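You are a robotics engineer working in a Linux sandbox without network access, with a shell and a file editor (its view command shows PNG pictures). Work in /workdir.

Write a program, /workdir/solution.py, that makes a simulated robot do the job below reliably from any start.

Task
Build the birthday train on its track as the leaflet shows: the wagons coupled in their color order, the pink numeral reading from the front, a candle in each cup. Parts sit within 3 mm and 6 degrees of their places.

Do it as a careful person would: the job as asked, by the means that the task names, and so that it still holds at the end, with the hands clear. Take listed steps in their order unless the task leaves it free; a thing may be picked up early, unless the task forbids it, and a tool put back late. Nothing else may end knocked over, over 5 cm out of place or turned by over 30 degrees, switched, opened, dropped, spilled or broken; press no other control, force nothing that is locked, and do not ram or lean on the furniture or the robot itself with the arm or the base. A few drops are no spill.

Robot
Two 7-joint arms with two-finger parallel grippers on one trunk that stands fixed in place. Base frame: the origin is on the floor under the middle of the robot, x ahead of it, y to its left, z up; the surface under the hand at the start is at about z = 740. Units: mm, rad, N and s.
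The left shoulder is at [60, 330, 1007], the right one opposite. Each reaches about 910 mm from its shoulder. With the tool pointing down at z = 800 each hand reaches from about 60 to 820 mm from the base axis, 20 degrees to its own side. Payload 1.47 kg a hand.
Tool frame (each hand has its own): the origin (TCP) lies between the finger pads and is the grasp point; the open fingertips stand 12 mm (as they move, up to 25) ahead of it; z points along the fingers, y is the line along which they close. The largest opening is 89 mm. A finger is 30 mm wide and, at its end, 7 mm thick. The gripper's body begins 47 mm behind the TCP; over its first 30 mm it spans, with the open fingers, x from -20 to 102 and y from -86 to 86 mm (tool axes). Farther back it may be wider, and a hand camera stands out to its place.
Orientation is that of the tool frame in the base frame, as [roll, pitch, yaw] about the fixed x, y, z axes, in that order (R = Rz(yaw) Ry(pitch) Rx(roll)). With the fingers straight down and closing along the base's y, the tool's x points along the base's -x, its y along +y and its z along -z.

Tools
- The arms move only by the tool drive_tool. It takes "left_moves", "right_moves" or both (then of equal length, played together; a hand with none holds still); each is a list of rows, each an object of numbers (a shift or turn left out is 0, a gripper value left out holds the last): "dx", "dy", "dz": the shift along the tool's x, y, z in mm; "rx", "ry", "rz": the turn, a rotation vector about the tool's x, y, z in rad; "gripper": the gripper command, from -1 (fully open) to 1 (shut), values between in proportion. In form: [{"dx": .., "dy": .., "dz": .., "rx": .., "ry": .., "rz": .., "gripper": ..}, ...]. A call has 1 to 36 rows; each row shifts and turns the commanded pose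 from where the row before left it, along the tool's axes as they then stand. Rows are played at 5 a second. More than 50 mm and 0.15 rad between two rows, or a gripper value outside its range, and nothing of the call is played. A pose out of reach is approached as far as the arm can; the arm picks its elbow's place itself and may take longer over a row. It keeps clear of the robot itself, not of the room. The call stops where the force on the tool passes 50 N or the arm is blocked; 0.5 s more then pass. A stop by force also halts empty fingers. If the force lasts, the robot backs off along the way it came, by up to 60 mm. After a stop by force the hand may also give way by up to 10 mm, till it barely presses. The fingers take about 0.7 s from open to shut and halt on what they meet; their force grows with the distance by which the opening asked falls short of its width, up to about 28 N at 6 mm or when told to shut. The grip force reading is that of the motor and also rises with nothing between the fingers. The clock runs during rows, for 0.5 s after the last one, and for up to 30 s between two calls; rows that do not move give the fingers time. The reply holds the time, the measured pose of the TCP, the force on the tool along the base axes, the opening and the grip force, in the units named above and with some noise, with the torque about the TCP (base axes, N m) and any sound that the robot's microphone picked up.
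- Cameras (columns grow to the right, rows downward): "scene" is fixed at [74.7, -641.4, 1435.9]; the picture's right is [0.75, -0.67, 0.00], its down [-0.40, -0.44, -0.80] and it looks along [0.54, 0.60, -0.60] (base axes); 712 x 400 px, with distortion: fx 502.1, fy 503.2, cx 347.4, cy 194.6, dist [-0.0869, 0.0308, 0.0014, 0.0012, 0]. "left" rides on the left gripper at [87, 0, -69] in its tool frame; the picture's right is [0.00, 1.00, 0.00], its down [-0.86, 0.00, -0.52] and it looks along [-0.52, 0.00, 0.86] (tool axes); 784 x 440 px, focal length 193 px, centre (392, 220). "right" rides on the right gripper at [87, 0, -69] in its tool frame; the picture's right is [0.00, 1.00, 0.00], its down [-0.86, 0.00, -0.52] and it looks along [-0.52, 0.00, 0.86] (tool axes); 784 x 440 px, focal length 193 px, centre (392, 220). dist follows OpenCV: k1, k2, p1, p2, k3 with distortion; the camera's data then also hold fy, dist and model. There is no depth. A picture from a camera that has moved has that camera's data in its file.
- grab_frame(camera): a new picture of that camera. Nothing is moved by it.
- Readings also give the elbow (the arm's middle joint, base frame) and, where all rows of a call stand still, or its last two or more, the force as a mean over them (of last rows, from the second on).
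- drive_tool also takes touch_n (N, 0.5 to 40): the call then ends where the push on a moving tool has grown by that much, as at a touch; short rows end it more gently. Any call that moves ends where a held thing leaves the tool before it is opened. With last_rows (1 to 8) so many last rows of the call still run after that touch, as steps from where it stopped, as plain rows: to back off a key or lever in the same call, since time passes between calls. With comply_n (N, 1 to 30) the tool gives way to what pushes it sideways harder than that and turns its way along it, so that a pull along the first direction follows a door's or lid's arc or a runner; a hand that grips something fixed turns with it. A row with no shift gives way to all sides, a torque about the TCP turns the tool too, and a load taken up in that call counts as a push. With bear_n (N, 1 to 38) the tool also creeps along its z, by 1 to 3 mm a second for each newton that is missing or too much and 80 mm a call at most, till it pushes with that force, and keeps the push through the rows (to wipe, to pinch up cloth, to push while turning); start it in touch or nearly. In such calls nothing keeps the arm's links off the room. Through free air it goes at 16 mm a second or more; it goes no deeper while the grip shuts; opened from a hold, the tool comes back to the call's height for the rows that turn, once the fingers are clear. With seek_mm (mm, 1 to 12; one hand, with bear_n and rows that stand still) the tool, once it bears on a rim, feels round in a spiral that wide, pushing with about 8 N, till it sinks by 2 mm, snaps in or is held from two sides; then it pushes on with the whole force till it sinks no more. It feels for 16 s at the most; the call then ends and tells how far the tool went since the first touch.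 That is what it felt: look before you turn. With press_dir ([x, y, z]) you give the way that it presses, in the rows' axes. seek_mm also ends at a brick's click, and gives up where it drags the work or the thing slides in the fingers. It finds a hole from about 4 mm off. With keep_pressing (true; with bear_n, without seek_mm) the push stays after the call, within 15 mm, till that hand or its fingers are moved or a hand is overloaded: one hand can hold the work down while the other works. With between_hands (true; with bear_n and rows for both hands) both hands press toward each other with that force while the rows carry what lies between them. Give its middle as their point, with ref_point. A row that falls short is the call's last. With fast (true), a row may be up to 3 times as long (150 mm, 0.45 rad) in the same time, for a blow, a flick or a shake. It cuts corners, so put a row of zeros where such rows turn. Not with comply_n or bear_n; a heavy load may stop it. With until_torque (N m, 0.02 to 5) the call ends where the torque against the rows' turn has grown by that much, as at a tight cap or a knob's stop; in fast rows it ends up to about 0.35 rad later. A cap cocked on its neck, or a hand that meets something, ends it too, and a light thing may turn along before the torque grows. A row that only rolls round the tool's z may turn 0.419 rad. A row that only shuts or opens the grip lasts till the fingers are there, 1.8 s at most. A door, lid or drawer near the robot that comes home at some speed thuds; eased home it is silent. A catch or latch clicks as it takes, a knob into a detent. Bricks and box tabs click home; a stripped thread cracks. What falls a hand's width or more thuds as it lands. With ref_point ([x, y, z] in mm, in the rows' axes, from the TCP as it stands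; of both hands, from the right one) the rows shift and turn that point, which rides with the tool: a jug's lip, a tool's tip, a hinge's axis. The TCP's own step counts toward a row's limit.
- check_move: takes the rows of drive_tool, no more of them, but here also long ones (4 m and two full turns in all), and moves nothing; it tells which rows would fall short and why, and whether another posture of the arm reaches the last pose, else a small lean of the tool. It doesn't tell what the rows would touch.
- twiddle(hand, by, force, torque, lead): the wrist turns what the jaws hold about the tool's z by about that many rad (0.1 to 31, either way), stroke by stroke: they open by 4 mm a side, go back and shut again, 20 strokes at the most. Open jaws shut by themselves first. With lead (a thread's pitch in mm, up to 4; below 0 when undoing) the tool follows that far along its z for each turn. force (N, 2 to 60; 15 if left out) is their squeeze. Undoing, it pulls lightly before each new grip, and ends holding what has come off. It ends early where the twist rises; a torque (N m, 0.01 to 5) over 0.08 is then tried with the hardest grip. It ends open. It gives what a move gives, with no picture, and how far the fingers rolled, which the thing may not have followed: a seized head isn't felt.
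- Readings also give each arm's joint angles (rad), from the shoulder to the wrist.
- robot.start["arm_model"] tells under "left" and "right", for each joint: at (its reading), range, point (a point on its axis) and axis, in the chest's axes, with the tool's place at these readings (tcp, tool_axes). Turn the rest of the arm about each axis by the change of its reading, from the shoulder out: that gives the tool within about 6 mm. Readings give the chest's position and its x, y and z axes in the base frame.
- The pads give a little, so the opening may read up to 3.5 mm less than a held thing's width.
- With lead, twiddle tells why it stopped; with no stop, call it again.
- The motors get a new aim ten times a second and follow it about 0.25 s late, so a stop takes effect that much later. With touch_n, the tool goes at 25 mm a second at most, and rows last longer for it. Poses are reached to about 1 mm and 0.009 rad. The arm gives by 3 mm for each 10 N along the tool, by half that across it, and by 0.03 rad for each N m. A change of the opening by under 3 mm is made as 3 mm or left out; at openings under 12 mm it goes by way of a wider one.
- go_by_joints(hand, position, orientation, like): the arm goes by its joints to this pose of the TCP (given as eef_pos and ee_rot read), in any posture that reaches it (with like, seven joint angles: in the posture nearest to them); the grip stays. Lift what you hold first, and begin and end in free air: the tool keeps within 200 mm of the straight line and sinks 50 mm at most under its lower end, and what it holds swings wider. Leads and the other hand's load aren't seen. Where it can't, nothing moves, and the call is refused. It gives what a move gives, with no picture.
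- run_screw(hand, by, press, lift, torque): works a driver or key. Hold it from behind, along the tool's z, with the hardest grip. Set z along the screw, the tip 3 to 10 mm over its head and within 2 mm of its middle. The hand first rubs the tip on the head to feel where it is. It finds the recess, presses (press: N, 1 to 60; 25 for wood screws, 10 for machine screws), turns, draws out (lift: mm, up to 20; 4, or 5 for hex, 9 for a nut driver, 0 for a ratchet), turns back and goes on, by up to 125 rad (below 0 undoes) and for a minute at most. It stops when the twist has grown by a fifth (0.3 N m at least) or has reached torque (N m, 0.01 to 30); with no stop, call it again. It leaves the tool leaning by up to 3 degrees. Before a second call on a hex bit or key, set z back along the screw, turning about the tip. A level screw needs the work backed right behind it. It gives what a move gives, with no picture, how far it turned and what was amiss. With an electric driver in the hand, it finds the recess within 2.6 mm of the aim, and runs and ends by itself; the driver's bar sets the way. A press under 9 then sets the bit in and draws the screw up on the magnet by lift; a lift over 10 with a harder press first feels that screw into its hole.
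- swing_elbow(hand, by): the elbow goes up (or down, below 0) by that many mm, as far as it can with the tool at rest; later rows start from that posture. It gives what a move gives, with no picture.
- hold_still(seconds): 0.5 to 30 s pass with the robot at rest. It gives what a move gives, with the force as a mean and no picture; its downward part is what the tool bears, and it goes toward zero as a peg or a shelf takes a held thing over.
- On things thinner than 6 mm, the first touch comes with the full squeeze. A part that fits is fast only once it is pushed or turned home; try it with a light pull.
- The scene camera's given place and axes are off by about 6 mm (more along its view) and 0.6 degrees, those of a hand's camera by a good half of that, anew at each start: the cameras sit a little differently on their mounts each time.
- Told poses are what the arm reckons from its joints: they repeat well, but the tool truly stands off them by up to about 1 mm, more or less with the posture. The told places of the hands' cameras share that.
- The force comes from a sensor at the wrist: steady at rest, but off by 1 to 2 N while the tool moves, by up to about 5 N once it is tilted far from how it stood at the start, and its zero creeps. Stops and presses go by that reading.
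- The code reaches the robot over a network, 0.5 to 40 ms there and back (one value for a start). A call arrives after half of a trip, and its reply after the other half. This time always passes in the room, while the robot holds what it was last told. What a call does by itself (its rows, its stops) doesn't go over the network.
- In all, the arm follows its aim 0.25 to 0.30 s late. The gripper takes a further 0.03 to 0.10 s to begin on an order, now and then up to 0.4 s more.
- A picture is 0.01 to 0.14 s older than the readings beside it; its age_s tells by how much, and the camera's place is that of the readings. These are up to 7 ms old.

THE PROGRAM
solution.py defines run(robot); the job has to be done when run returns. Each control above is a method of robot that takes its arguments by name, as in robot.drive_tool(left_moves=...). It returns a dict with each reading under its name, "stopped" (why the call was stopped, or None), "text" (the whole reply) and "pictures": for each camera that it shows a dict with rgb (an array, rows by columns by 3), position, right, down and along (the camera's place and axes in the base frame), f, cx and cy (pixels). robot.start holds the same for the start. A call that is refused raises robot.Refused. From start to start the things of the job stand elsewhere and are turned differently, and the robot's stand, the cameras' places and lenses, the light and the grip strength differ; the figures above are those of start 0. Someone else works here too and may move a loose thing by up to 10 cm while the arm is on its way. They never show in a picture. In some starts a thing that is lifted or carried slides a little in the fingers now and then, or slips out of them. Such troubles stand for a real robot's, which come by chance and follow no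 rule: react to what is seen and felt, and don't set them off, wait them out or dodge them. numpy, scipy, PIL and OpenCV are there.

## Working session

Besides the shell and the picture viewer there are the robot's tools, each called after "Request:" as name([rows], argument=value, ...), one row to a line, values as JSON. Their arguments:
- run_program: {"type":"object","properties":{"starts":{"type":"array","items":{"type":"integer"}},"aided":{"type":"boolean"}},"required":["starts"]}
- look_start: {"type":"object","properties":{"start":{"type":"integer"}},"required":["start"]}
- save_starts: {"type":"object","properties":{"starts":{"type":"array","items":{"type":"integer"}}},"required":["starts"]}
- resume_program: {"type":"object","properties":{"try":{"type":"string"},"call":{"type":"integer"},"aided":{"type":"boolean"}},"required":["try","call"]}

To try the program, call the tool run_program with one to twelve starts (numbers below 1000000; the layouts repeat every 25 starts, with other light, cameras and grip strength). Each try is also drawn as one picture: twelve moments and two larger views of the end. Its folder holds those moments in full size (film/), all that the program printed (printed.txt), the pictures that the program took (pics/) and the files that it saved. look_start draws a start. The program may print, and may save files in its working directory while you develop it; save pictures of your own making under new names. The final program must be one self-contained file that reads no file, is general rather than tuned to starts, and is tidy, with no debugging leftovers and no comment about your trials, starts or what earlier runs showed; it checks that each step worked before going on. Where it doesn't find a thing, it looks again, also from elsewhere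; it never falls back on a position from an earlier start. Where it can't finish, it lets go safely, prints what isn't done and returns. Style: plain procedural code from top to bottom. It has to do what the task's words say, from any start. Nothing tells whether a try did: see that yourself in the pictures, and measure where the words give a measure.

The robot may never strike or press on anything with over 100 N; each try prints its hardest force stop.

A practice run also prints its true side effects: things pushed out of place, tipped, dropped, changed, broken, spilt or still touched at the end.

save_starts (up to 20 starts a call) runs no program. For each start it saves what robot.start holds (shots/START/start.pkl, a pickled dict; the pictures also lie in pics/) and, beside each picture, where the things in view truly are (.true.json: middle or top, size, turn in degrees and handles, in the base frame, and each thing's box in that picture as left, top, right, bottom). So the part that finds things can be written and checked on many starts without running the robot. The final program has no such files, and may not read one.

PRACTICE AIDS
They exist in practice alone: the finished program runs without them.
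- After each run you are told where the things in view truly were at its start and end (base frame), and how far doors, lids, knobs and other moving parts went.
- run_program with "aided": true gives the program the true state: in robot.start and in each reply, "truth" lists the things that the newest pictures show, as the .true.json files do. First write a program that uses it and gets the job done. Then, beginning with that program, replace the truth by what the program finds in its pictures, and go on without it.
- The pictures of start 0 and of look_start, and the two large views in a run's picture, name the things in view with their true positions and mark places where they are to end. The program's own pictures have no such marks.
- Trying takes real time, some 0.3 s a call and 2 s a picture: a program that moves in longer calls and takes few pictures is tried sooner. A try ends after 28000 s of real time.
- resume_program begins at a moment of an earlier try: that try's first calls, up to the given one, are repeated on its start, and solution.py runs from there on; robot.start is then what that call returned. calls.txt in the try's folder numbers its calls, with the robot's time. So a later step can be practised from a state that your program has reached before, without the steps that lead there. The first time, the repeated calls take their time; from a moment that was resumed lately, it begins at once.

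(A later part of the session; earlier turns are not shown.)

```bash
cd /workdir && tail -n 150 runs/040_start4009/trace.txt | cut -c1-220
```

```text
  939.1     fit444 track v[135, 136, 137] q0.83 (549.3 159.9 740.2 | y-93.9 p0.2 r0.1) moved(-0.0 -0.0 0.2) 0.0deg TRUE err(-0.8 -0.8 -28.3) yaw -94.0
  939.1     fit445 blue v[135, 136, 137] q0.90 (534.7 -55.6 752.2 | y-93.9 p-0.9 r0.1) moved(0.3 0.0 0.6) 0.9deg TRUE err(-0.2 -0.2 0.1) yaw -94.0
  939.1   sits_right True [0.7 0.9] [0.2s]
  939.1     fit446 track v[135, 136, 137] q0.83 (549.3 159.9 740.2 | y-93.8 p0.2 r0.1) moved(0.0 -0.0 0.2) 0.0deg TRUE err(-0.8 -0.8 -28.2) yaw -94.0
  939.1     fit447 orange v[135, 136, 137] q0.92 (527.2 -156.4 751.8 | y-93.7 p0.5 r0.0) moved(-0.6 1.0 0.5) 0.5deg TRUE err(-0.7 0.6 -0.3) yaw -94.0
  939.1   sits_right True [1.2 0.5] [0.2s]
  939.1     fit448 track v[135, 136, 137] q0.82 (549.3 159.9 740.2 | y-93.9 p0.2 r0.1) moved(-0.0 0.0 0.2) 0.0deg TRUE err(-0.8 -0.8 -28.3) yaw -94.0
  939.1     fit449 blue v[135, 136, 137] q0.90 (534.7 -55.6 751.9 | y-93.9 p-0.9 r0.1) moved(-0.0 0.0 0.3) 0.0deg TRUE err(-0.2 -0.2 -0.2) yaw -94.0
  939.1     fit450 cup v[135, 136, 137] q0.93 (536.5 -33.0 774.1 | y-93.6 p-0.1 r-0.5) moved(0.3 0.3 0.6) 0.5deg TRUE err(-0.4 -1.0 0.1) yaw -161.0
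  939.1   sits_right True [0.8 0.5] [0.3s]
  939.1     fit451 track v[135, 136, 137] q0.84 (549.3 159.9 740.2 | y-93.9 p0.2 r0.1) moved(-0.0 -0.0 0.2) 0.0deg TRUE err(-0.8 -0.8 -28.2) yaw -94.0
  939.1     fit452 blue v[135, 136, 137] q0.90 (534.7 -55.6 751.9 | y-93.9 p-0.9 r0.1) moved(0.0 0.0 0.3) 0.0deg TRUE err(-0.2 -0.2 -0.2) yaw -94.0
  939.1     fit453 cup v[135, 136, 137] q0.91 (533.4 -77.4 774.6 | y-93.8 p0.1 r0.0) moved(0.2 -0.2 0.4) 0.1deg TRUE err(-0.6 -0.4 0.6) yaw -123.0
  939.1   sits_right True [0.5 0.1] [0.3s]
  939.1     fit454 track v[135, 136, 137] q0.82 (549.3 159.9 740.2 | y-93.9 p0.2 r0.1) moved(0.0 0.0 0.2) 0.0deg TRUE err(-0.8 -0.7 -28.2) yaw -94.0
  939.1     fit455 orange v[135, 136, 137] q0.92 (527.2 -156.5 751.6 | y-93.8 p0.5 r-0.0) moved(0.0 -0.1 0.3) 0.0deg TRUE err(-0.7 0.5 -0.5) yaw -94.0
  939.1     fit456 cup v[135, 136, 137] q0.97 (528.2 -134.6 774.1 | y-93.7 p0.1 r0.4) moved(-0.5 0.2 0.3) 0.5deg TRUE err(-0.9 -0.6 0.1) yaw -20.0
  939.1   sits_right True [0.6 0.5] [0.2s]
  939.1     fit457 track v[135, 136, 137] q0.84 (549.3 159.9 740.2 | y-93.8 p0.1 r0.1) moved(-0.0 -0.0 0.2) 0.0deg TRUE err(-0.8 -0.8 -28.2) yaw -94.0
  939.1     fit458 orange v[135, 136, 137] q0.92 (527.2 -156.5 751.6 | y-93.8 p0.5 r-0.0) moved(-0.0 0.0 0.3) 0.0deg TRUE err(-0.7 0.5 -0.5) yaw -94.0
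  939.1     fit459 cup v[135, 136, 137] q0.79 (525.6 -177.7 774.2 | y-91.7 p0.1 r0.2) moved(-0.2 0.9 0.8) 0.2deg TRUE err(-0.4 0.3 0.2) yaw -115.0
  939.1   sits_right True [1.2 0.2] [0.3s]
  939.1     fit460 track v[135, 136, 137] q0.84 (549.3 159.9 740.2 | y-93.8 p0.1 r0.1) moved(-0.0 -0.0 0.2) 0.0deg TRUE err(-0.8 -0.8 -28.3) yaw -94.0
  939.1     fit461 blue v[135, 136, 137] q0.90 (534.7 -55.6 751.9 | y-93.9 p-0.9 r0.1) moved(-0.0 -0.0 0.3) 0.0deg TRUE err(-0.2 -0.2 -0.2) yaw -94.0
  939.1     fit462 cup v[135, 136, 137] q0.93 (536.6 -32.9 773.7 | y-93.6 p-0.1 r-0.5) moved(0.0 0.0 0.2) 0.0deg TRUE err(-0.4 -0.9 -0.3) yaw -161.0
  939.1     fit463 candle v[135, 136, 137] q0.99 (536.7 -33.0 778.7 | y-93.6 p-0.4 r-0.2) moved(0.1 -0.1 0.0) 0.4deg TRUE err(-0.1 -0.8 0.2) yaw -64.0
  939.1   sits_right True [0.3 0.4] [0.3s]
  939.1     fit464 track v[135, 136, 137] q0.84 (549.3 159.9 740.2 | y-93.8 p0.1 r0.1) moved(-0.0 0.0 0.2) 0.0deg TRUE err(-0.8 -0.8 -28.2) yaw -94.0
  939.1     fit465 blue v[135, 136, 137] q0.90 (534.7 -55.6 751.9 | y-93.9 p-0.9 r0.0) moved(0.0 -0.0 0.3) 0.0deg TRUE err(-0.2 -0.2 -0.2) yaw -94.0
  939.1     fit466 cup v[135, 136, 137] q0.91 (533.4 -77.4 774.4 | y-93.8 p0.0 r0.0) moved(-0.0 0.0 0.1) 0.0deg TRUE err(-0.6 -0.4 0.4) yaw -123.0
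  939.1     fit467 candle v[135, 136, 137] q1.00 (533.9 -77.6 779.4 | y-93.9 p-0.1 r-0.1) moved(0.5 -0.3 -0.0) 0.1deg TRUE err(-0.0 -0.6 0.9) yaw -94.0
  939.1   sits_right True [0.6 0.1] [0.3s]
  939.1     fit468 track v[135, 136, 137] q0.85 (549.3 159.9 740.2 | y-93.8 p0.1 r0.1) moved(-0.0 -0.0 0.2) 0.0deg TRUE err(-0.8 -0.8 -28.2) yaw -94.0
  939.1     fit469 orange v[135, 136, 137] q0.91 (527.2 -156.5 751.6 | y-93.8 p0.5 r-0.0) moved(-0.0 -0.0 0.2) 0.0deg TRUE err(-0.7 0.5 -0.4) yaw -94.0
  939.1     fit470 cup v[135, 136, 137] q0.97 (528.2 -134.6 773.9 | y-93.8 p0.1 r0.4) moved(0.0 -0.1 0.1) 0.0deg TRUE err(-0.9 -0.6 -0.1) yaw -20.0
  939.1     fit471 candle v[135, 136, 137] q1.00 (528.2 -134.9 778.9 | y-93.8 p-0.1 r-0.2) moved(-0.0 -0.3 0.0) 0.2deg TRUE err(-0.7 0.1 0.4) yaw -94.0
  939.1   sits_right True [0.3 0.3] [0.3s]
  939.1     fit472 track v[135, 136, 137] q0.84 (549.2 159.9 740.2 | y-93.8 p0.1 r0.1) moved(-0.0 -0.0 0.2) 0.0deg TRUE err(-0.8 -0.8 -28.2) yaw -94.0
  939.1     fit473 orange v[135, 136, 137] q0.91 (527.2 -156.5 751.6 | y-93.8 p0.5 r-0.0) moved(0.0 0.0 0.2) 0.0deg TRUE err(-0.7 0.5 -0.4) yaw -94.0
  939.1     fit474 cup v[135, 136, 137] q0.82 (525.6 -177.8 773.7 | y-91.7 p0.1 r0.1) moved(-0.1 -0.0 0.2) 0.0deg TRUE err(-0.5 0.2 -0.3) yaw -115.0
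  939.1     fit475 candle v[135, 136, 137] q1.00 (525.2 -177.7 778.7 | y-91.7 p0.1 r-0.1) moved(-0.3 0.1 0.0) 0.1deg TRUE err(-0.7 0.3 0.2) yaw 88.0
  939.1   sits_right True [0.3 0.1] [0.3s]
  939.1   strays blue [[-0.3, -0.3, -0.2, -0.9, -1.1], [-0.0, 0.2, 0.8, 0.4, 0.7]] [0.0s]
  939.1   strays orange [[-0.8, -0.8, -0.7, -1.6, -1.7], [-0.7, -1.2, -1.0, -0.9, -1.1]] [0.0s]
  939.1 true_up 
  939.1   strays orange [[-0.8, -0.8, -0.7, -1.6, -1.7], [-0.7, -1.2, -1.0, -0.9, -1.1]] [0.0s]
  939.1    #510 check: every row is in reach
  949.8    #511 right 36 rows  -> [ 524.3 -222.1  838.8] gap 88.8 F [0.5 0.  0. ] 
  951.1    #512 right 4 rows  -> [ 524.5 -223.7  836.5] gap 88.5 F [0.8 0.  0.1] 
  952.5    #513 right 1 rows 0.6621621621621622 -> [ 524.5 -223.7  836.5] gap 15.2 F [0.8 0.  0.2] 
  955.4    #514 right 12 rows {'touch_n': 5} -> [ 524.8 -223.1  791.3] gap 15.2 F [1.  0.2 0.2] 
  955.4   lower False (45.0, 4, 5) [0.0s]
  956.4    #515 right 1 rows 1.0 -> [ 524.7 -223.2  791.2] gap 6.0 F [0.6 0.  0.1] 
  957.4    #516 right 2 rows  -> [ 524.3 -224.8  791.4] gap 6.0 F [1.  1.4 0.1] 
  958.3    #517 right 2 rows  -> [ 524.9 -224.5  791.3] gap 6.0 F [ 0.7 -0.4  0.2] 
  959.3    #518 right 2 rows  -> [ 524.8 -224.4  791.3] gap 6.0 F [ 1.  -0.3  0. ] 
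  960.2    #519 right 2 rows  -> [ 524.8 -224.3  791.3] gap 6.0 F [ 1.1 -0.4  0.1] 
  961.2    #520 right 1 rows 0.6621621621621622 -> [ 524.7 -224.   791.3] gap 14.8 F [0.7 0.1 0.2] 
  962.7    #521 right 5 rows  -> [ 524.4 -224.4  836. ] gap 14.8 F [ 0.4  0.2 -0.1] 
  962.7 look_around 
  966.7    #522 right 17 rows  -> [ 339.4 -459.9  998.4] gap 14.8 F [0.6 0.2 0.5] 
  967.9    #523 joints right [-0.18 -0.6  -0.21  2.47 -0.12  1.26  0.12] 
  968.6    #524 left 1 rows -1.0 -> [339.9 460.2 999.7] gap 88.5 F [ 0.6 -0.4 -0.2] 
  973.2    #525 left 20 rows  -> [545.2 109.1 898.9] gap 88.5 F [ 0.8 -0.1 -0.2] 
  973.2    #526 grab_frame {'camera': 'left'}
  973.2   make_view v138 (545.2 109.1 898.9 | y85.4 p-12.1 r-179.8) [0.1s]
  978.5    #527 left 23 rows  -> [545.2 109.1 899.2] gap 88.5 F [ 0.7 -0.1  0. ] 
  978.5    #528 grab_frame {'camera': 'left'}
  978.5   make_view v139 (545.2 109.1 899.2 | y-24.6 p-11.9 r-179.9) [0.1s]
  983.7    #529 left 23 rows  -> [545.3 108.9 898.8] gap 88.5 F [ 0.4 -0.4  0. ] 
  983.7    #530 grab_frame {'camera': 'left'}
  983.7   make_view v140 (545.3 108.9 898.8 | y-134.1 p-12.0 r179.9) [0.1s]
  983.7     fit476 track v[138, 139, 140] q0.79 (549.7 160.0 739.4 | y-93.8 p0.1 r0.1) moved(0.4 0.1 -0.6) 0.0deg TRUE err(-0.3 -0.7 -28.9) yaw -94.0
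  983.7     fit477 track v[138, 139, 140] q0.79 (549.7 159.9 739.5 | y-93.8 p0.1 r0.1) moved(0.0 -0.0 -0.5) 0.0deg TRUE err(-0.3 -0.7 -28.8) yaw -94.0
  983.7     fit478 boiler v[138, 139, 140] q0.67 (552.2 179.6 772.8 | y-93.8 p-0.8 r0.2) moved(1.3 0.2 -0.4) 0.8deg TRUE err(0.3 0.5 -1.7) yaw -94.0
  983.7   sits_right True [1.4 0.8] [0.2s]
  983.7     fit479 track v[138, 139, 140] q0.79 (549.7 159.9 739.5 | y-93.8 p0.1 r0.1) moved(0.0 -0.0 -0.5) 0.0deg TRUE err(-0.3 -0.7 -28.7) yaw -94.0
  983.7     fit480 cab v[138, 139, 140] q0.88 (547.9 128.2 780.4 | y-93.6 p0.4 r0.6) moved(0.4 0.3 -1.0) 0.8deg TRUE err(0.6 0.1 -1.6) yaw -94.0
  983.7   sits_right True [1.1 0.8] [0.2s]
  983.7     fit481 track v[138, 139, 140] q0.80 (549.7 159.9 739.5 | y-93.8 p0.0 r0.1) moved(0.0 0.0 -0.5) 0.0deg TRUE err(-0.3 -0.7 -28.6) yaw -94.0
  983.7     fit482 boiler v[138, 139, 140] q0.63 (552.4 179.6 773.0 | y-94.1 p-0.9 r0.3) moved(0.2 -0.1 -0.2) 0.3deg TRUE err(0.5 0.5 -1.5) yaw -94.0
  983.7     fit483 stack v[138, 139, 140] q0.98 (553.0 195.6 814.9 | y-93.8 p0.0 r0.1) moved(-0.4 -0.3 -0.6) 0.3deg TRUE err(-0.1 0.6 -1.4) yaw 138.0
  983.7   sits_right True [0.8 0.3] [0.2s]
  983.7     fit484 track v[138, 139, 140] q0.79 (549.7 159.9 739.5 | y-93.8 p0.0 r0.1) moved(0.0 -0.0 -0.5) 0.0deg TRUE err(-0.3 -0.7 -28.6) yaw -94.0
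  983.7     fit485 purple v[138, 139, 140] q0.89 (541.8 45.9 751.1 | y-93.9 p-2.3 r-1.1) moved(-0.3 -0.2 -0.3) 2.5deg TRUE err(0.2 0.6 -1.0) yaw -94.0
  983.7   sits_right True [0.5 2.5] [0.2s]
  983.7     fit486 track v[138, 139, 140] q0.79 (549.7 159.9 739.4 | y-93.8 p-0.0 r0.2) moved(-0.0 0.0 -0.6) 0.0deg TRUE err(-0.3 -0.7 -28.6) yaw -94.0
  983.7     fit487 purple v[138, 139, 140] q0.90 (541.8 45.9 751.3 | y-93.9 p-2.3 r-1.1) moved(0.0 -0.0 -0.2) 0.0deg TRUE err(0.2 0.6 -0.9) yaw -94.0
  983.7     fit488 numeral v[138, 139, 140] q0.94 (542.5 46.4 773.6 | y-93.7 p0.5 r0.5) moved(0.2 -0.3 0.3) 0.7deg TRUE err(0.2 0.2 -0.4) yaw -94.0
  983.7   sits_right True [0.7 0.7] [0.3s]
  983.7 look_around 
  991.7    #531 left 30 rows  -> [339.4 459.3 999.4] gap 88.5 F [ 0.5 -0.2 -0.3] 
  993.8    #532 joints left [-0.17 -0.59 -0.22  2.47 -0.13  1.26  0.13] 
  995.2    #533 right 1 rows -1.0 -> [ 339.7 -460.2 1000.1] gap 88.8 F [ 0.7 -0.2  0.5] 
  999.5    #534 right 19 rows  -> [ 530.6 -106.   898.2] gap 88.8 F [0.7 0.1 0.7] 
 1000.5    #535 right 2 rows  -> [ 530.5 -105.9  898.5] gap 88.8 F [0.4 0.  0.8] 
 1000.5    #536 grab_frame {'camera': 'right'}
 1000.5   make_view v141 (530.5 -105.9 898.5 | y-84.6 p-12.1 r179.8) [0.1s]
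 1005.8    #537 right 23 rows  -> [ 532.3 -106.5  900.7] gap 88.8 F [0.7 0.1 0.4] 
 1005.8    #538 grab_frame {'camera': 'right'}
 1005.8   make_view v142 (532.3 -106.5 900.7 | y25.2 p-11.9 r-179.8) [0.1s]
 1011.0    #539 right 23 rows  -> [ 532.8 -106.5  900.5] gap 88.8 F [ 0.7 -0.1  0.4] 
 1011.0    #540 grab_frame {'camera': 'right'}
 1011.0   make_view v143 (532.8 -106.5 900.5 | y135.4 p-11.8 r-179.9) [0.1s]
 1011.0     fit489 track v[141, 142, 143] q0.86 (549.3 159.9 740.0 | y-93.8 p0.0 r0.2) moved(-0.4 -0.0 0.0) 0.0deg TRUE err(-0.7 -0.7 -28.0) yaw -94.0
 1011.0     fit490 track v[141, 142, 143] q0.85 (549.4 159.9 740.0 | y-93.8 p0.0 r0.1) moved(0.0 -0.0 0.0) 0.0deg TRUE err(-0.7 -0.8 -28.0) yaw -94.0
 1011.0     fit491 blue v[141, 142, 143] q0.93 (534.7 -56.7 752.6 | y-94.4 p-0.9 r0.2) moved(0.0 -1.1 0.6) 1.1deg TRUE err(-0.3 -0.3 0.5) yaw -94.0
 1011.0   sits_right True [1.  1.1] [0.2s]
 1011.0     fit492 track v[141, 142, 143] q0.84 (549.4 159.9 740.0 | y-93.8 p0.0 r0.1) moved(-0.0 -0.0 0.0) 0.0deg TRUE err(-0.7 -0.8 -28.0) yaw -94.0
 1011.0     fit493 orange v[141, 142, 143] q0.91 (528.3 -157.7 752.3 | y-92.5 p0.5 r0.3) moved(0.6 -0.3 0.4) 1.4deg TRUE err(-0.8 0.3 0.2) yaw -93.0
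 1011.0   sits_right True [0.8 1.4] [0.2s]
 1011.0     fit494 track v[141, 142, 143] q0.84 (549.4 159.8 740.0 | y-93.8 p0.0 r0.1) moved(-0.0 -0.0 0.0) 0.0deg TRUE err(-0.7 -0.8 -28.1) yaw -94.0
 1011.0     fit495 blue v[141, 142, 143] q0.90 (534.7 -56.6 752.2 | y-94.4 p-0.9 r0.1) moved(0.0 0.1 0.3) 0.0deg TRUE err(-0.3 -0.3 0.1) yaw -94.0
 1011.0     fit496 cup v[141, 142, 143] q0.87 (536.6 -33.9 774.4 | y-94.6 p0.3 r-0.6) moved(0.3 0.4 0.5) 0.7deg TRUE err(-0.3 -1.0 0.4) yaw -162.0
 1011.0   sits_right True [0.8 0.7] [0.2s]
 1011.0     fit497 track v[141, 142, 143] q0.85 (549.3 159.8 740.1 | y-93.8 p0.0 r0.1) moved(-0.0 -0.0 0.1) 0.0deg TRUE err(-0.7 -0.8 -28.1) yaw -94.0
 1011.0     fit498 blue v[141, 142, 143] q0.91 (534.7 -56.6 752.2 | y-94.4 p-0.9 r0.1) moved(-0.0 0.0 0.3) 0.0deg TRUE err(-0.3 -0.3 0.1) yaw -94.0
 1011.0     fit499 cup v[141, 142, 143] q0.91 (533.2 -78.3 774.9 | y-94.4 p0.0 r-0.1) moved(0.2 -0.1 0.3) 0.1deg TRUE err(-0.8 -0.3 0.9) yaw -123.0
 1011.0   sits_right True [0.4 0.1] [0.2s]
 1011.0     fit500 track v[141, 142, 143] q0.86 (549.3 159.8 740.0 | y-93.8 p0.1 r0.1) moved(-0.0 -0.0 0.0) 0.0deg TRUE err(-0.7 -0.8 -28.1) yaw -94.0
 1011.0     fit501 orange v[141, 142, 143] q0.91 (528.3 -157.8 752.0 | y-92.5 p0.6 r0.3) moved(-0.0 0.0 0.3) 0.0deg TRUE err(-0.8 0.2 -0.0) yaw -93.0
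 1011.0     fit502 cup v[141, 142, 143] q0.93 (528.5 -135.7 774.7 | y-92.5 p0.4 r0.2) moved(-0.6 0.3 0.4) 0.5deg TRUE err(-0.5 0.2 0.7) yaw -19.0
 1011.0   sits_right True [0.8 0.5] [0.2s]
 1011.0     fit503 track v[141, 142, 143] q0.85 (549.3 159.8 740.0 | y-93.8 p0.1 r0.1) moved(-0.0 0.0 0.0) 0.0deg TRUE err(-0.7 -0.8 -28.1) yaw -94.0
 1011.0     fit504 orange v[141, 142, 143] q0.91 (528.3 -157.8 752.0 | y-92.5 p0.6 r0.3) moved(0.0 0.0 0.3) 0.0deg TRUE err(-0.8 0.2 -0.0) yaw -93.0
 1011.0     fit505 cup v[141, 142, 143] q0.85 (526.9 -179.1 774.6 | y-90.7 p0.2 r0.4) moved(-0.3 0.8 0.8) 0.5deg TRUE err(-0.2 -0.2 0.6) yaw -114.0
 1011.0   sits_right True [1.2 0.5] [0.2s]
 1011.0     fit506 track v[141, 142, 143] q0.85 (549.3 159.8 740.1 | y-93.8 p0.1 r0.1) moved(-0.0 0.0 0.1) 0.0deg TRUE err(-0.7 -0.8 -28.1) yaw -94.0
 1011.0     fit507 blue v[141, 142, 143] q0.91 (534.7 -56.6 752.2 | y-94.5 p-0.9 r0.1) moved(0.0 0.0 0.3) 0.0deg TRUE err(-0.3 -0.3 0.1) yaw -94.0
 1011.0     fit508 cup v[141, 142, 143] q0.88 (536.7 -33.8 774.0 | y-94.6 p0.3 r-0.6) moved(0.0 0.1 0.2) 0.0deg TRUE err(-0.2 -0.9 0.0) yaw -162.0
 1011.0     fit509 candle v[141, 142, 143] q1.00 (536.7 -34.1 779.0 | y-94.4 p-0.2 r-0.2) moved(0.0 -0.2 0.0) 0.4deg TRUE err(-0.2 -0.9 0.5) yaw -64.0
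 1011.0   sits_right True [0.1 0.4] [0.3s]
 1011.0     fit510 track v[141, 142, 143] q0.85 (549.3 159.8 740.1 | y-93.8 p0.1 r0.1) moved(0.0 -0.0 0.1) 0.0deg TRUE err(-0.7 -0.8 -28.1) yaw -94.0
 1011.0     fit511 blue v[141, 142, 143] q0.91 (534.6 -56.6 752.2 | y-94.4 p-0.8 r0.1) moved(-0.0 0.0 0.3) 0.0deg TRUE err(-0.3 -0.3 0.1) yaw -94.0
 1011.0     fit512 cup v[141, 142, 143] q0.93 (533.2 -78.3 774.6 | y-94.3 p0.0 r-0.1) moved(0.0 0.0 0.1) 0.0deg TRUE err(-0.8 -0.3 0.6) yaw -123.0
 1011.0     fit513 candle v[141, 142, 143] q1.00 (533.5 -78.8 779.6 | y-94.2 p-0.1 r-0.3) moved(0.4 -0.4 -0.0) 0.3deg TRUE err(-0.3 -0.7 1.1) yaw -94.0
 1011.0   sits_right True [0.7 0.3] [0.3s]
 1011.0     fit514 track v[141, 142, 143] q0.85 (549.3 159.8 740.2 | y-93.8 p0.1 r0.1) moved(0.0 -0.0 0.2) 0.0deg TRUE err(-0.7 -0.8 -28.1) yaw -94.0
 1011.0     fit515 orange v[141, 142, 143] q0.91 (528.2 -157.8 752.0 | y-92.5 p0.6 r0.3) moved(-0.0 0.0 0.3) 0.0deg TRUE err(-0.8 0.2 -0.0) yaw -93.0
 1011.0     fit516 cup v[141, 142, 143] q0.93 (528.5 -135.8 774.4 | y-92.5 p0.5 r0.2) moved(-0.0 -0.1 0.1) 0.0deg TRUE err(-0.5 0.1 0.4) yaw -19.0
 1011.0     fit517 candle v[141, 142, 143] q1.00 (528.7 -136.0 779.4 | y-92.5 p0.2 r-0.0) moved(0.2 -0.1 -0.0) 0.2deg TRUE err(-0.3 -0.1 0.9) yaw -93.0
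 1011.0   sits_right True [0.3 0.2] [0.3s]
 1011.0     fit518 track v[141, 142, 143] q0.85 (549.3 159.8 740.1 | y-93.8 p0.1 r0.1) moved(-0.0 -0.0 0.1) 0.0deg TRUE err(-0.7 -0.8 -28.1) yaw -94.0
 1011.0     fit519 orange v[141, 142, 143] q0.91 (528.2 -157.8 752.0 | y-92.5 p0.6 r0.3) moved(-0.0 0.0 0.3) 0.0deg TRUE err(-0.8 0.2 -0.1) yaw -93.0
 1011.0     fit520 cup v[141, 142, 143] q0.84 (526.8 -179.2 774.0 | y-90.7 p0.3 r0.4) moved(-0.1 -0.1 0.2) 0.1deg TRUE err(-0.3 -0.3 0.0) yaw -114.0
 1011.0     fit521 candle v[141, 142, 143] q1.00 (526.6 -179.1 779.0 | y-90.7 p0.0 r-0.3) moved(-0.2 0.2 0.0) 0.3deg TRUE err(-0.2 -0.1 0.5) yaw 90.0
 1011.0   sits_right True [0.2 0.3] [0.2s]
 1011.0   strays blue [[0.8, 0.7, 1.0, 0.2, 0.1], [-0.1, -0.1, 0.5, 0.5, 0.7]] [0.0s]
 1011.0   strays orange [[0.5, 0.4, 0.6, -0.1, -0.4], [0.2, -0.9, -0.6, 0.2, 0.3]] [0.0s]
 1019.6    #541 right 27 rows  -> [ 420.4  -79.9 1040.1] gap 88.8 F [0.6 0.1 0.8] 
```

```bash
cd /workdir && cat runs/040_start4009/printed.txt | head -40; grep -n -i "something else\|slip\|left the" runs/040_start4009/trace.txt | cut -c1-200
```

```text
cup 1: it slipped out of the fingers
cup 4: it slipped out of the fingers
cup 4: the fingers closed on something else
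cup 4: the fingers closed on something else
cup 4: the fingers closed on something else
The train is built.
clock 1020 real 1289
449:  281.3    #168 right 25 rows  -> [580.  -47.2 830.6] gap 0.0 F [ 0.4 -0.3 -0.2] stopped in row 13 (right hand): the held thing left the tool; the commanded pose is now the measured one
451:  282.8 !!!!! SETBACK it slipped out of the fingers
771:  484.6    #278 right 21 rows  -> [ 601.6 -332.1  800.6] gap 0.0 F [-0.1 -0.4 -0.6] stopped in row 8 (right hand): the held thing left the tool; the commanded pose is now the measured one
773:  486.1 !!!!! SETBACK it slipped out of the fingers
821:  523.3 !!!!! SETBACK the fingers closed on something else
868:  560.5 !!!!! SETBACK the fingers closed on something else
917:  602.0 !!!!! SETBACK the fingers closed on something else
```

```bash
cd /workdir && cat src/h_steps.py src/j_handle.py src/k_task.py
```

```text
# ---------------------------------------------------------------- the leaflet's steps

LOOSE = ['purple', 'blue', 'orange', 'boiler', 'cab', 'numeral', 'stack'] + ['cup'] * 4
# How far a coupling lets a wagon roll either way.
PLAY = 1.3
# Where a thing of the first kind takes parts of the second kind.
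SEATS = {('rack', 'candle'): [frame(x, 0, 6) for x in (-75, -25, 25, 75)], ('cup', 'candle'): [frame(z=5)],
         ('boiler', 'stack'): [frame(-15.7, 0, 42.7)], ('purple', 'numeral'): [frame(z=22)],
         **{(kind, 'cup'): [frame(x, 0, 22) for x in (-22, 22)] for kind in WAGONS[1:]},
         **{pair: [frame(102)] for pair in zip(WAGONS, WAGONS[1:])}}


def leaflet():
    """Each step: the part, its place, and the earlier step whose part takes it (None for the track and chassis)."""
    steps = []

    def add(name, kind, on, offset):
        steps.append(dict(name=name, kind=kind, on=on, offset=offset, tries=0))
        return steps[-1]

    boiler = add('boiler', 'boiler', None, frame(-19.6, 0, 33.7))
    add('cab', 'cab', None, frame(32, 0, 42))
    add('smoke stack', 'stack', boiler, *SEATS['boiler', 'stack'])
    wagons = [add(f'{kind} wagon', kind, None, frame(114 + 102 * i, 0, 12)) for i, kind in enumerate(WAGONS)]
    add('numeral', 'numeral', wagons[0], *SEATS['purple', 'numeral'])
    cups = [add(f'cup {i + 1}', 'cup', wagon, seat)
            for i, (wagon, seat) in enumerate(itertools.product(wagons[1:], SEATS['blue', 'cup']))]
    for i, cup in enumerate(cups):
        add(f'candle {i + 1}', 'candle', cup, *SEATS['cup', 'candle'])
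    return steps


def new_thing(kind):
    """lead is where to look if its pose is in doubt, step the step that placed it, parent what it sits on."""
    return dict(kind=kind, pose=None, lead=None, step=None, parent=None)


def in_doubt(thing):
    return thing['pose'] is None or thing['lead'] is not None


def things_of(world, kind):
    return [thing for thing in world['things'] if thing['kind'] == kind]


def part_of(world, step):
    """The thing that this step has put in place, if any."""
    return next((thing for thing in world['things'] if thing['step'] is step), None)


def base_of(world, step):
    return things_of(world, 'track')[0] if step['on'] is None else part_of(world, step['on'])


def support_of(world, step):
    """The thing whose hole, peg or pin takes this step's part; None while that isn't in place itself."""
    if step['kind'] in WAGONS[1:]:
        ahead = things_of(world, WAGONS[WAGONS.index(step['kind']) - 1])[0]
        return ahead if ahead['step'] else None
    return base_of(world, step)


def place_of(world, step):
    """Where the step's part belongs. A wagon follows the pin ahead sideways, and lengthwise only beyond its play."""
    base, support = base_of(world, step)['pose'], support_of(world, step)
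    place = frame(*carry(base, step['offset'][:3, 3]), np.degrees(np.arctan2(base[1, 0], base[0, 0])))
    if step['kind'] in WAGONS[1:] and support:
        along, across, _ = carry(inverse(place) @ support['pose'], (51, 0, 0)) + [51, 0, 0]
        place = place @ frame(along - np.clip(along, -PLAY, PLAY), 0.6 * across)
    return place


def ideal_place(world, step):
    """Where the step's part would be if no coupling or seat had any play."""
    return (ideal_place(world, step['on']) if step['on'] else base_of(world, step)['pose']) @ step['offset']


def seats_on(thing, kind):
    return [thing['pose'] @ seat for seat in SEATS.get((thing['kind'], kind), ())]


def is_at(kind, pose, place):
    """Whether a part is in its seat. A wagon may have rolled from there as far as its coupling lets it."""
    rolled = np.clip((inverse(place) @ pose)[0, 3], -2 * PLAY, 2 * PLAY) if kind in WAGONS else 0
    distance, angle = apart(kind, pose, place @ frame(rolled))
    return distance < 2.8 and angle < 5.5


def open_steps(world):
    return [step for step in world['steps'] if not part_of(world, step)]


def ready_steps(world, kind):
    """The open steps that could take a part of this kind now."""
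    return [step for step in open_steps(world) if step['kind'] == kind and support_of(world, step)]


# ---------------------------------------------------------------- picking up and setting down

# How far over its seat a part first meets the rim, peg or pin that takes it.
ENTRY = {'boiler': 8, 'cab': 14, 'stack': 10.5, 'numeral': 8, 'cup': 8, 'candle': 15,
         **dict.fromkeys(WAGONS, 10.2)}
# Where to try when it doesn't go in: along and across the camera's line of sight.
TAPS = [(0, 0), (0, 0), (0.6, 0), (-0.6, 0), (0, 0.5), (0, -0.5), (0, 0), (1.1, 0), (-1.1, 0), (0.6, 0.6),
        (-0.6, -0.6), (0.6, -0.6), (-0.6, 0.6), (0, 1), (0, -1), (1.7, 0), (-1.7, 0), (0, 0), (1.2, 0.8),
        (-1.2, -0.8), (1.2, -0.8), (-1.2, 0.8), (2.5, 0), (-2.5, 0)]
# How far the hand strays away from its shoulder on the way down.
DRIFT = 0.25
# The tool's poses in a wagon's frame at which the pads take its coupling pin.
PIN_WIDTH = 6
PIN_GRASPS = np.array([frame(58.5, 0, 17.5, 0, lean) @ frame(yaw=flip, roll=180) @ frame(z=-fingertip(PIN_WIDTH))
                       for lean in (0, 20, 35) for flip in (0, 180)])


def lose(world, thing, reason):
    doubt(world, thing)
    raise Setback(reason)


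def inspect(world, thing, view):
    """Fits the part to a view from close above, and gives up the plan if it isn't as expected."""
    kind, before = thing['kind'], thing['pose']
    upright = before[2, 2] > 0.999
    spread = (3, 3, 0.7, 0.05, 0.05, 4) if upright and thing['parent'] is None else (2.5, 2.5, 1, 3, 3, 3)
    if not refresh(world, thing, [view], spread):
        lose(world, thing, 'it is no longer there')
    if kind in (*WAGONS, 'boiler') and upright:
        others = shapes_of(known_things(world, thing))
        this_way, other_way = (fit([view], kind, thing['pose'] @ frame(yaw=yaw), spread, others)[1] for yaw in (0, 180))
        if other_way > this_way + 0.04:
            lose(world, thing, 'it points the other way')


def pick_up(world, thing, plan):
    kind, hand, width = thing['kind'], plan['hand'], plan['width']
    maps = obstacle_maps(world, thing)
    take = thing['pose'] @ plan['approach']
    opening = next((width + spare for spare in (26, 18)
                    if clearance(world, maps, hand, take[None], width, width + spare)[0] > 1.2), width + SLACK)
    travel(world, hand, raised(take, HOVER))
    set_gap(world, hand, opening)
    views = [look(world, hand)]
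    inspect(world, thing, views[0])

    take = thing['pose'] @ plan['approach']
    move(world, hand, raised(take, HOVER - 12))
    touched = lower(world, hand, HOVER - 12, 4, 5)
    if touched and world['aim'][hand][2, 3] - take[2, 3] > 3:
        world['banned'].append((hand, take))
        lose(world, thing, 'the fingers met something on the way down')
    if touched:
        move(world, hand, raised(world['aim'][hand], 1.5))
    views.append(look(world, hand))
    before = thing['pose']
    tilt = 0.05 if before[2, 2] > 0.999 else 2
    confirmed = refresh(world, thing, views[1:], (2, 2, 0.3, tilt, tilt, 2))
    if not confirmed or apart(kind, thing['pose'], before)[0] > 3.5:
        world['banned'].append((hand, take))
        lose(world, thing, 'it was moved')
    refresh(world, thing, views, (1, 1, 0.7, tilt, tilt, 1.5))
    take = thing['pose'] @ plan['approach']
    take = raised(take, world['aim'][hand][2, 3] - take[2, 3])
    if length((take - world['aim'][hand])[:3, 3]) > 0.8 or length(turn_between(take, world['aim'][hand])) > 0.02:
        move(world, hand, take)

    set_gap(world, hand, 0)
    if plan['leg'] == 'rough':
        world['banned'].append((hand, take))
        width = np.clip(finger_gap(world, hand) + 1, 10, width)
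    if not width - 4 < finger_gap(world, hand) < width + 2.5:
        world['banned'].append((hand, take))
        set_gap(world, hand, opening)
        lose(world, thing, 'the fingers closed on something else')
    in_hand, planned = inverse(tool_pose(world, hand)) @ thing['pose'], inverse(plan['grasp'])
    pivot = carry(in_hand, GRIPS[kind][0][2])
    if kind != 'boiler':
        in_hand = turned(in_hand, turn_between(in_hand, planned) * [1, 0, 1], pivot)
    centring = (carry(planned, GRIPS[kind][0][2]) - pivot)[1]
    world['held'] = dict(thing=thing, hand=hand, width=width, pose=shifted(in_hand, (0, centring, 0)))
    thing.update(pose=None, parent=None, step=None)


def check_grip(world, view):
    """Measures how the part sits in the fingers: as it was, sagged under its weight, or slid some other way."""
    held = world['held']
    kind, tool = held['thing']['kind'], view['tool']
    believed, others = tool @ held['pose'], shapes_of(known_things(world))
    pads = level_frame(carry(tool, (0, 0, fingertip(held['width']) - 6)), tool)
    roll = 4 if kind in ('boiler', 'cab') else 1
    results = []
    for sag, spread, penalty in ((0, (0.3, 0.3, 0.3, roll / 2, 0.5, 0.5), 0), (4, (0.5, 0.3, 3.5, roll, 3, 0.5), 0.08),
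                                 (0, (2.5, 0.4, 4, roll, 8, 0.7), 0.35)):
        pose, quality = fit([view], kind, raised(believed, -sag), spread, others, pads)
        results.append((quality - penalty, pose))
    held['pose'] = inverse(tool) @ nearest_alike(kind, best_first(results)[0][1], believed)


def hold_at(world, pose):
    """The tool pose that puts the held part at this pose."""
    return pose @ inverse(world['held']['pose'])


def height_left(world, target):
    held = world['held']
    return (tool_pose(world, held['hand']) @ held['pose'] - target)[2, 3]


def let_go(world):
    held = world['held']
    hand, thing = held['hand'], held['thing']
    thing['pose'] = tool_pose(world, hand) @ held['pose']
    world['held'] = None
    set_gap(world, hand, held['width'] + SLACK)
    attempt(move, world, hand, raised(world['aim'][hand], HOVER), 12)


def set_down(world, target, margin=8):
    """Sets the held part on the table, feeling its way down from margin over it."""
    hand, thing = world['held']['hand'], world['held']['thing']
    travel(world, hand, hold_at(world, raised(target, margin + 6)))
    check_grip(world, look(world, hand))
    move(world, hand, hold_at(world, raised(target, margin)))
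    lower(world, hand, margin + 12, 1.5, 3)
    let_go(world)
    thing['pose'] = target
    if target[2, 2] < 0.999:
        doubt(world, thing)


def put_away(world):
    """Sets the held part down on the nearest free spot that suits the present grasp."""
    held = world['held']
    hand, kind = held['hand'], held['thing']['kind']
    maps, now = obstacle_maps(world), world['aim'][hand] @ held['pose']
    places = [(alike, cost + length(turn_between(alike, now)) / 3)
              for place, cost in stopovers(world, maps, kind, now, now) for alike in look_alikes(kind, place)]
    tools = np.array([hold_at(world, place) for place, _ in places]).reshape(-1, 4, 4)
    costs = tool_costs(world, maps, hand, tools, np.full(len(tools), held['width'])) + [cost for _, cost in places]
    for index in np.argsort(costs)[:10]:
        if np.isfinite(costs[index]) and in_reach(world, hand, [raised(tools[index], HOVER), tools[index]]):
            set_down(world, places[index][0], 35)
            return doubt(world, held['thing'])
    put_down_here(world)


def put_down_here(world):
    """Lowers the held part onto whatever is below, and lets go."""
    hand, thing = world['held']['hand'], world['held']['thing']
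    lower(world, hand, world['aim'][hand][2, 3] - TABLE, 3, 3)
    thing['lead'] = world['aim'][hand][:3, 3]
    let_go(world)


def feel_in(world, step, planned):
    """Brings the held part over its place, and feels it in.

    A part that keeps stopping deep in its seat is home as well: it has slid a little in the fingers.
    """
    hand, kind = world['held']['hand'], step['kind']
    entry, support, deep_stops = ENTRY[kind], support_of(world, step), 0
    inward = DRIFT * unit(world['shoulder'][hand][:2] - planned[:2, 3])

    def aim_by_eye():
        view = look(world, hand)
        if not refresh(world, support, [view]):
            world['train_in_doubt'] = True
            raise Setback('its place is not as expected')
        check_grip(world, view)
        return nearest_alike(kind, place_of(world, step), planned)

    travel(world, hand, hold_at(world, raised(planned, entry + 16)))
    target = aim_by_eye()
    for count, (along, across) in enumerate(TAPS):
        if count % 6 == 0:
            move(world, hand, hold_at(world, raised(target, entry + 6)))
            target = aim_by_eye()
        move(world, hand, hold_at(world, shifted(target, (*inward, entry + 3))) @ frame(along, across))
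        lower(world, hand, entry + 7, 1.5, 3)
        if 2.5 < height_left(world, target) < entry - 2:
            lower(world, hand, height_left(world, target) + 3, 1.5, 8)
        deep_stops += height_left(world, target) < entry / 2
        if height_left(world, target) < 2.5 or deep_stops == 4:
            return
        move(world, hand, raised(world['aim'][hand], entry + 3 - height_left(world, target)))
    raise Setback('it does not go in')


def strays(world, wagon):
    """How far a wagon and each part on it stand behind and beside their ideal places."""
    return np.array([carry(inverse(ideal_place(world, part['step'])), middle_of(part['kind'], part['pose']))
                     - SHAPES[part['kind']]['middle'] for part in with_load(world, wagon)])[:, :2]


def true_up(world, wagon):
    """Rolls the last wagon to its place by its pin, first to and fro by a coupling's play to centre the next one."""
    maps, widths = obstacle_maps(world, wagon), np.full(len(PIN_GRASPS), PIN_WIDTH)
    behind, beside = strays(world, wagon).mean(0)
    tools = wagon['pose'] @ frame(y=-beside) @ PIN_GRASPS
    options = [(-cost, hand, tool) for hand in HANDS
               for cost, tool in zip(tool_costs(world, maps, hand, tools, widths), tools) if np.isfinite(cost)]
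    for _, hand, tool in best_first(options):
        use_hand(world, hand)
        if in_reach(world, hand, [raised(tool, HOVER), tool]):
            break
    else:
        raise Setback('its pin is out of reach')
    travel(world, hand, raised(tool, HOVER))
    set_gap(world, hand, PIN_WIDTH + SLACK)
    if not lower(world, hand, HOVER, 4, 5):
        set_gap(world, hand, 0)
        rearward = wagon['pose'][:3, 0]
        goal = tool_pose(world, hand)[:3, 3] @ rearward - behind
        for beyond in (PLAY, -PLAY, 0, 0):
            left = goal + beyond - tool_pose(world, hand)[:3, 3] @ rearward
            attempt(move, world, hand, shifted(world['aim'][hand], left * rearward))
        set_gap(world, hand, PIN_WIDTH + SLACK)
    move(world, hand, raised(world['aim'][hand], HOVER), 12)


# ---------------------------------------------------------------- the job

def sits_right(world, thing, views):
    """Whether the views show the part in its place."""
    kind, step = thing['kind'], thing['step']
    relocate(world, thing, nearest_alike(kind, place_of(world, step), thing['pose']))
    return refresh(world, thing, views, SEAT_SPREAD) > SEATED and is_at(kind, thing['pose'], place_of(world, step))


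def check_train(world):
    """Looks along the whole train, and reopens the steps whose parts aren't in their places.

    Lengthwise, the track is taken to stand midway between what the views of its two ends tell.
    """
    track, sightings = things_of(world, 'track')[0], []
    for x, kinds in ((50, ('boiler', 'cab', 'stack', 'purple', 'numeral')), (267, ('blue', 'orange', 'cup', 'candle'))):
        views = look_around(world, carry(track['pose'], (x, 0, 40)))
        if not refresh(world, track, views):
            take_stock(world, SURVEYS[0])
            views = look_around(world, carry(track['pose'], (x, 0, 40)))
        for step in world['steps']:
            thing = part_of(world, step)
            if thing and step['kind'] in kinds and not sits_right(world, thing, views):
                print(f"{step['name']}: it may have left its place")
                doubt(world, thing)
        sightings.append(track['pose'])
    track['pose'] = track['pose'] @ frame(np.clip((inverse(sightings[1]) @ sightings[0])[0, 3] / 2, -1, 1))
    world['train_in_doubt'] = False


def choose_part(world, step):
    """A part for the step: a missing one first, then one from the table, then one from the rack; the nearest."""
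    def order(thing):
        place = thing['lead'] if thing['pose'] is None else thing['pose'][:3, 3]
        return (not in_doubt(thing), thing['parent'] is not None,
                0 if place is None else length(place - place_of(world, step)[:3, 3]))

    return min((thing for thing in things_of(world, step['kind']) if thing['step'] is None), key=order)


def with_burdens(world, thing):
    """The part, all that stands on it or hangs on its pin, and what has to be looked for because it might."""
    burdens = [other for other in known_things(world) if not in_doubt(thing) and any(
        length((seat - other['pose'])[:3, 3]) < (110 if in_doubt(other) else 15)
        for seat in seats_on(thing, other['kind']))]
    return [thing] + [part for burden in burdens for part in with_burdens(world, burden)]


def work_on(world, step):
    """One leg of a step: finds the part, frees it, or takes it to its place or to where it can be gripped better."""
    kinds = [each['kind'] for each in world['steps']]
    parts = sorted(with_burdens(world, choose_part(world, step)), key=lambda part: kinds.index(part['kind']))
    if any(map(in_doubt, parts)):
        return find_again(world, next(filter(in_doubt, parts)))
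    thing, in_the_way = parts[-1], len(parts) > 1
    plan = checked_plan(world, thing, thing['pose'] if in_the_way else place_of(world, step))
    pick_up(world, thing, plan)
    if plan['leg'] == 'rough' or in_the_way:
        return put_away(world)
    if plan['leg'] == 'stopover':
        return set_down(world, plan['target'])
    feel_in(world, step, plan['target'])
    let_go(world)
    thing.update(step=step, parent=base_of(world, step))
    world['banned'] = []
    if not sits_right(world, thing, [look(world, plan['hand'])]):
        lose(world, thing, 'it may not sit right')


def recover(world):
    """Gets both hands empty and up after a setback."""
    for _ in range(3):
        if world['held']:
            attempt(put_away, world)
    if world['held']:
        attempt(put_down_here, world)
    for hand in HANDS:
        if world['aim'][hand][2, 3] < TABLE + 150:
            attempt(move, world, hand, raised(world['aim'][hand], HOVER), 12)


def build(world):
    """Works on the first open step until none is left."""
    while open_steps(world):
        step = open_steps(world)[0]
        step['tries'] += 1
        if step['tries'] > 24:
            raise Impasse(f"too many setbacks with the {step['name']}")
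        try:
            if world['train_in_doubt']:
                check_train(world)
            else:
                work_on(world, step)
        except Setback as setback:
            print(f"{step['name']}: {setback}")
            recover(world)


def finish(world):
    """Looks the train over and mends what is amiss, until all is in place."""
    wagons = [things_of(world, kind)[0] for kind in WAGONS[1:]]
    for limit in (2.0, 2.3, 2.6, 2.9):
        check_train(world)
        if open_steps(world):
            build(world)
        elif all(length(strays(world, wagon)).max() < limit for wagon in wagons):
            return
        elif not attempt(true_up, world, wagons[-1]):
            recover(world)
    raise Impasse('the train does not pass the last check')


def new_world(robot):
    chest = np.array(robot.start['chest position'])
    world = dict(robot=robot, state=robot.start, steps=leaflet(), held=None, banned=[], train_in_doubt=False,
                 things=[new_thing(kind) for kind in [*FIXTURES, *LOOSE] + ['candle'] * 4],
                 shoulder={hand: chest + robot.start['arm_model'][hand]['point'][1] for hand in HANDS},
                 mount=dict.fromkeys(HANDS, CAMERA_MOUNT), mount_quality=dict.fromkeys(HANDS, 0.0),
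                 bare=np.zeros(MAP_SIZE, np.uint8), surroundings=np.zeros(MAP_SIZE, np.uint8))
    world['aim'] = {hand: tool_pose(world, hand) for hand in HANDS}
    return world


def begin(world):
    """Brings the arms into a known posture and finds the things."""
    for hand in [hand for hand in HANDS if not settle_posture(world, hand)]:
        park(world, hand)
    for stations in SURVEYS:
        if any(thing['pose'] is None for thing in world['things']):
            take_stock(world, stations)
    if things_of(world, 'track')[0]['pose'] is None:
        raise Impasse('the track is nowhere to be seen')


def stand_clear(world):
    """Takes both hands well above the table."""
    park(world, 'left')
    attempt(travel, world, 'right', hand_pose(420, -80, TABLE + 300, 0, 30))


def run(robot):
    world = new_world(robot)
    try:
        begin(world)
        build(world)
        finish(world)
        print('The train is built.')
    except (Impasse, Setback, robot.Refused) as trouble:
        print('Giving up:', trouble)
        print('Not done:', ', '.join([step['name'] for step in open_steps(world)] + ['the last check']))
        recover(world)
    stand_clear(world)
```

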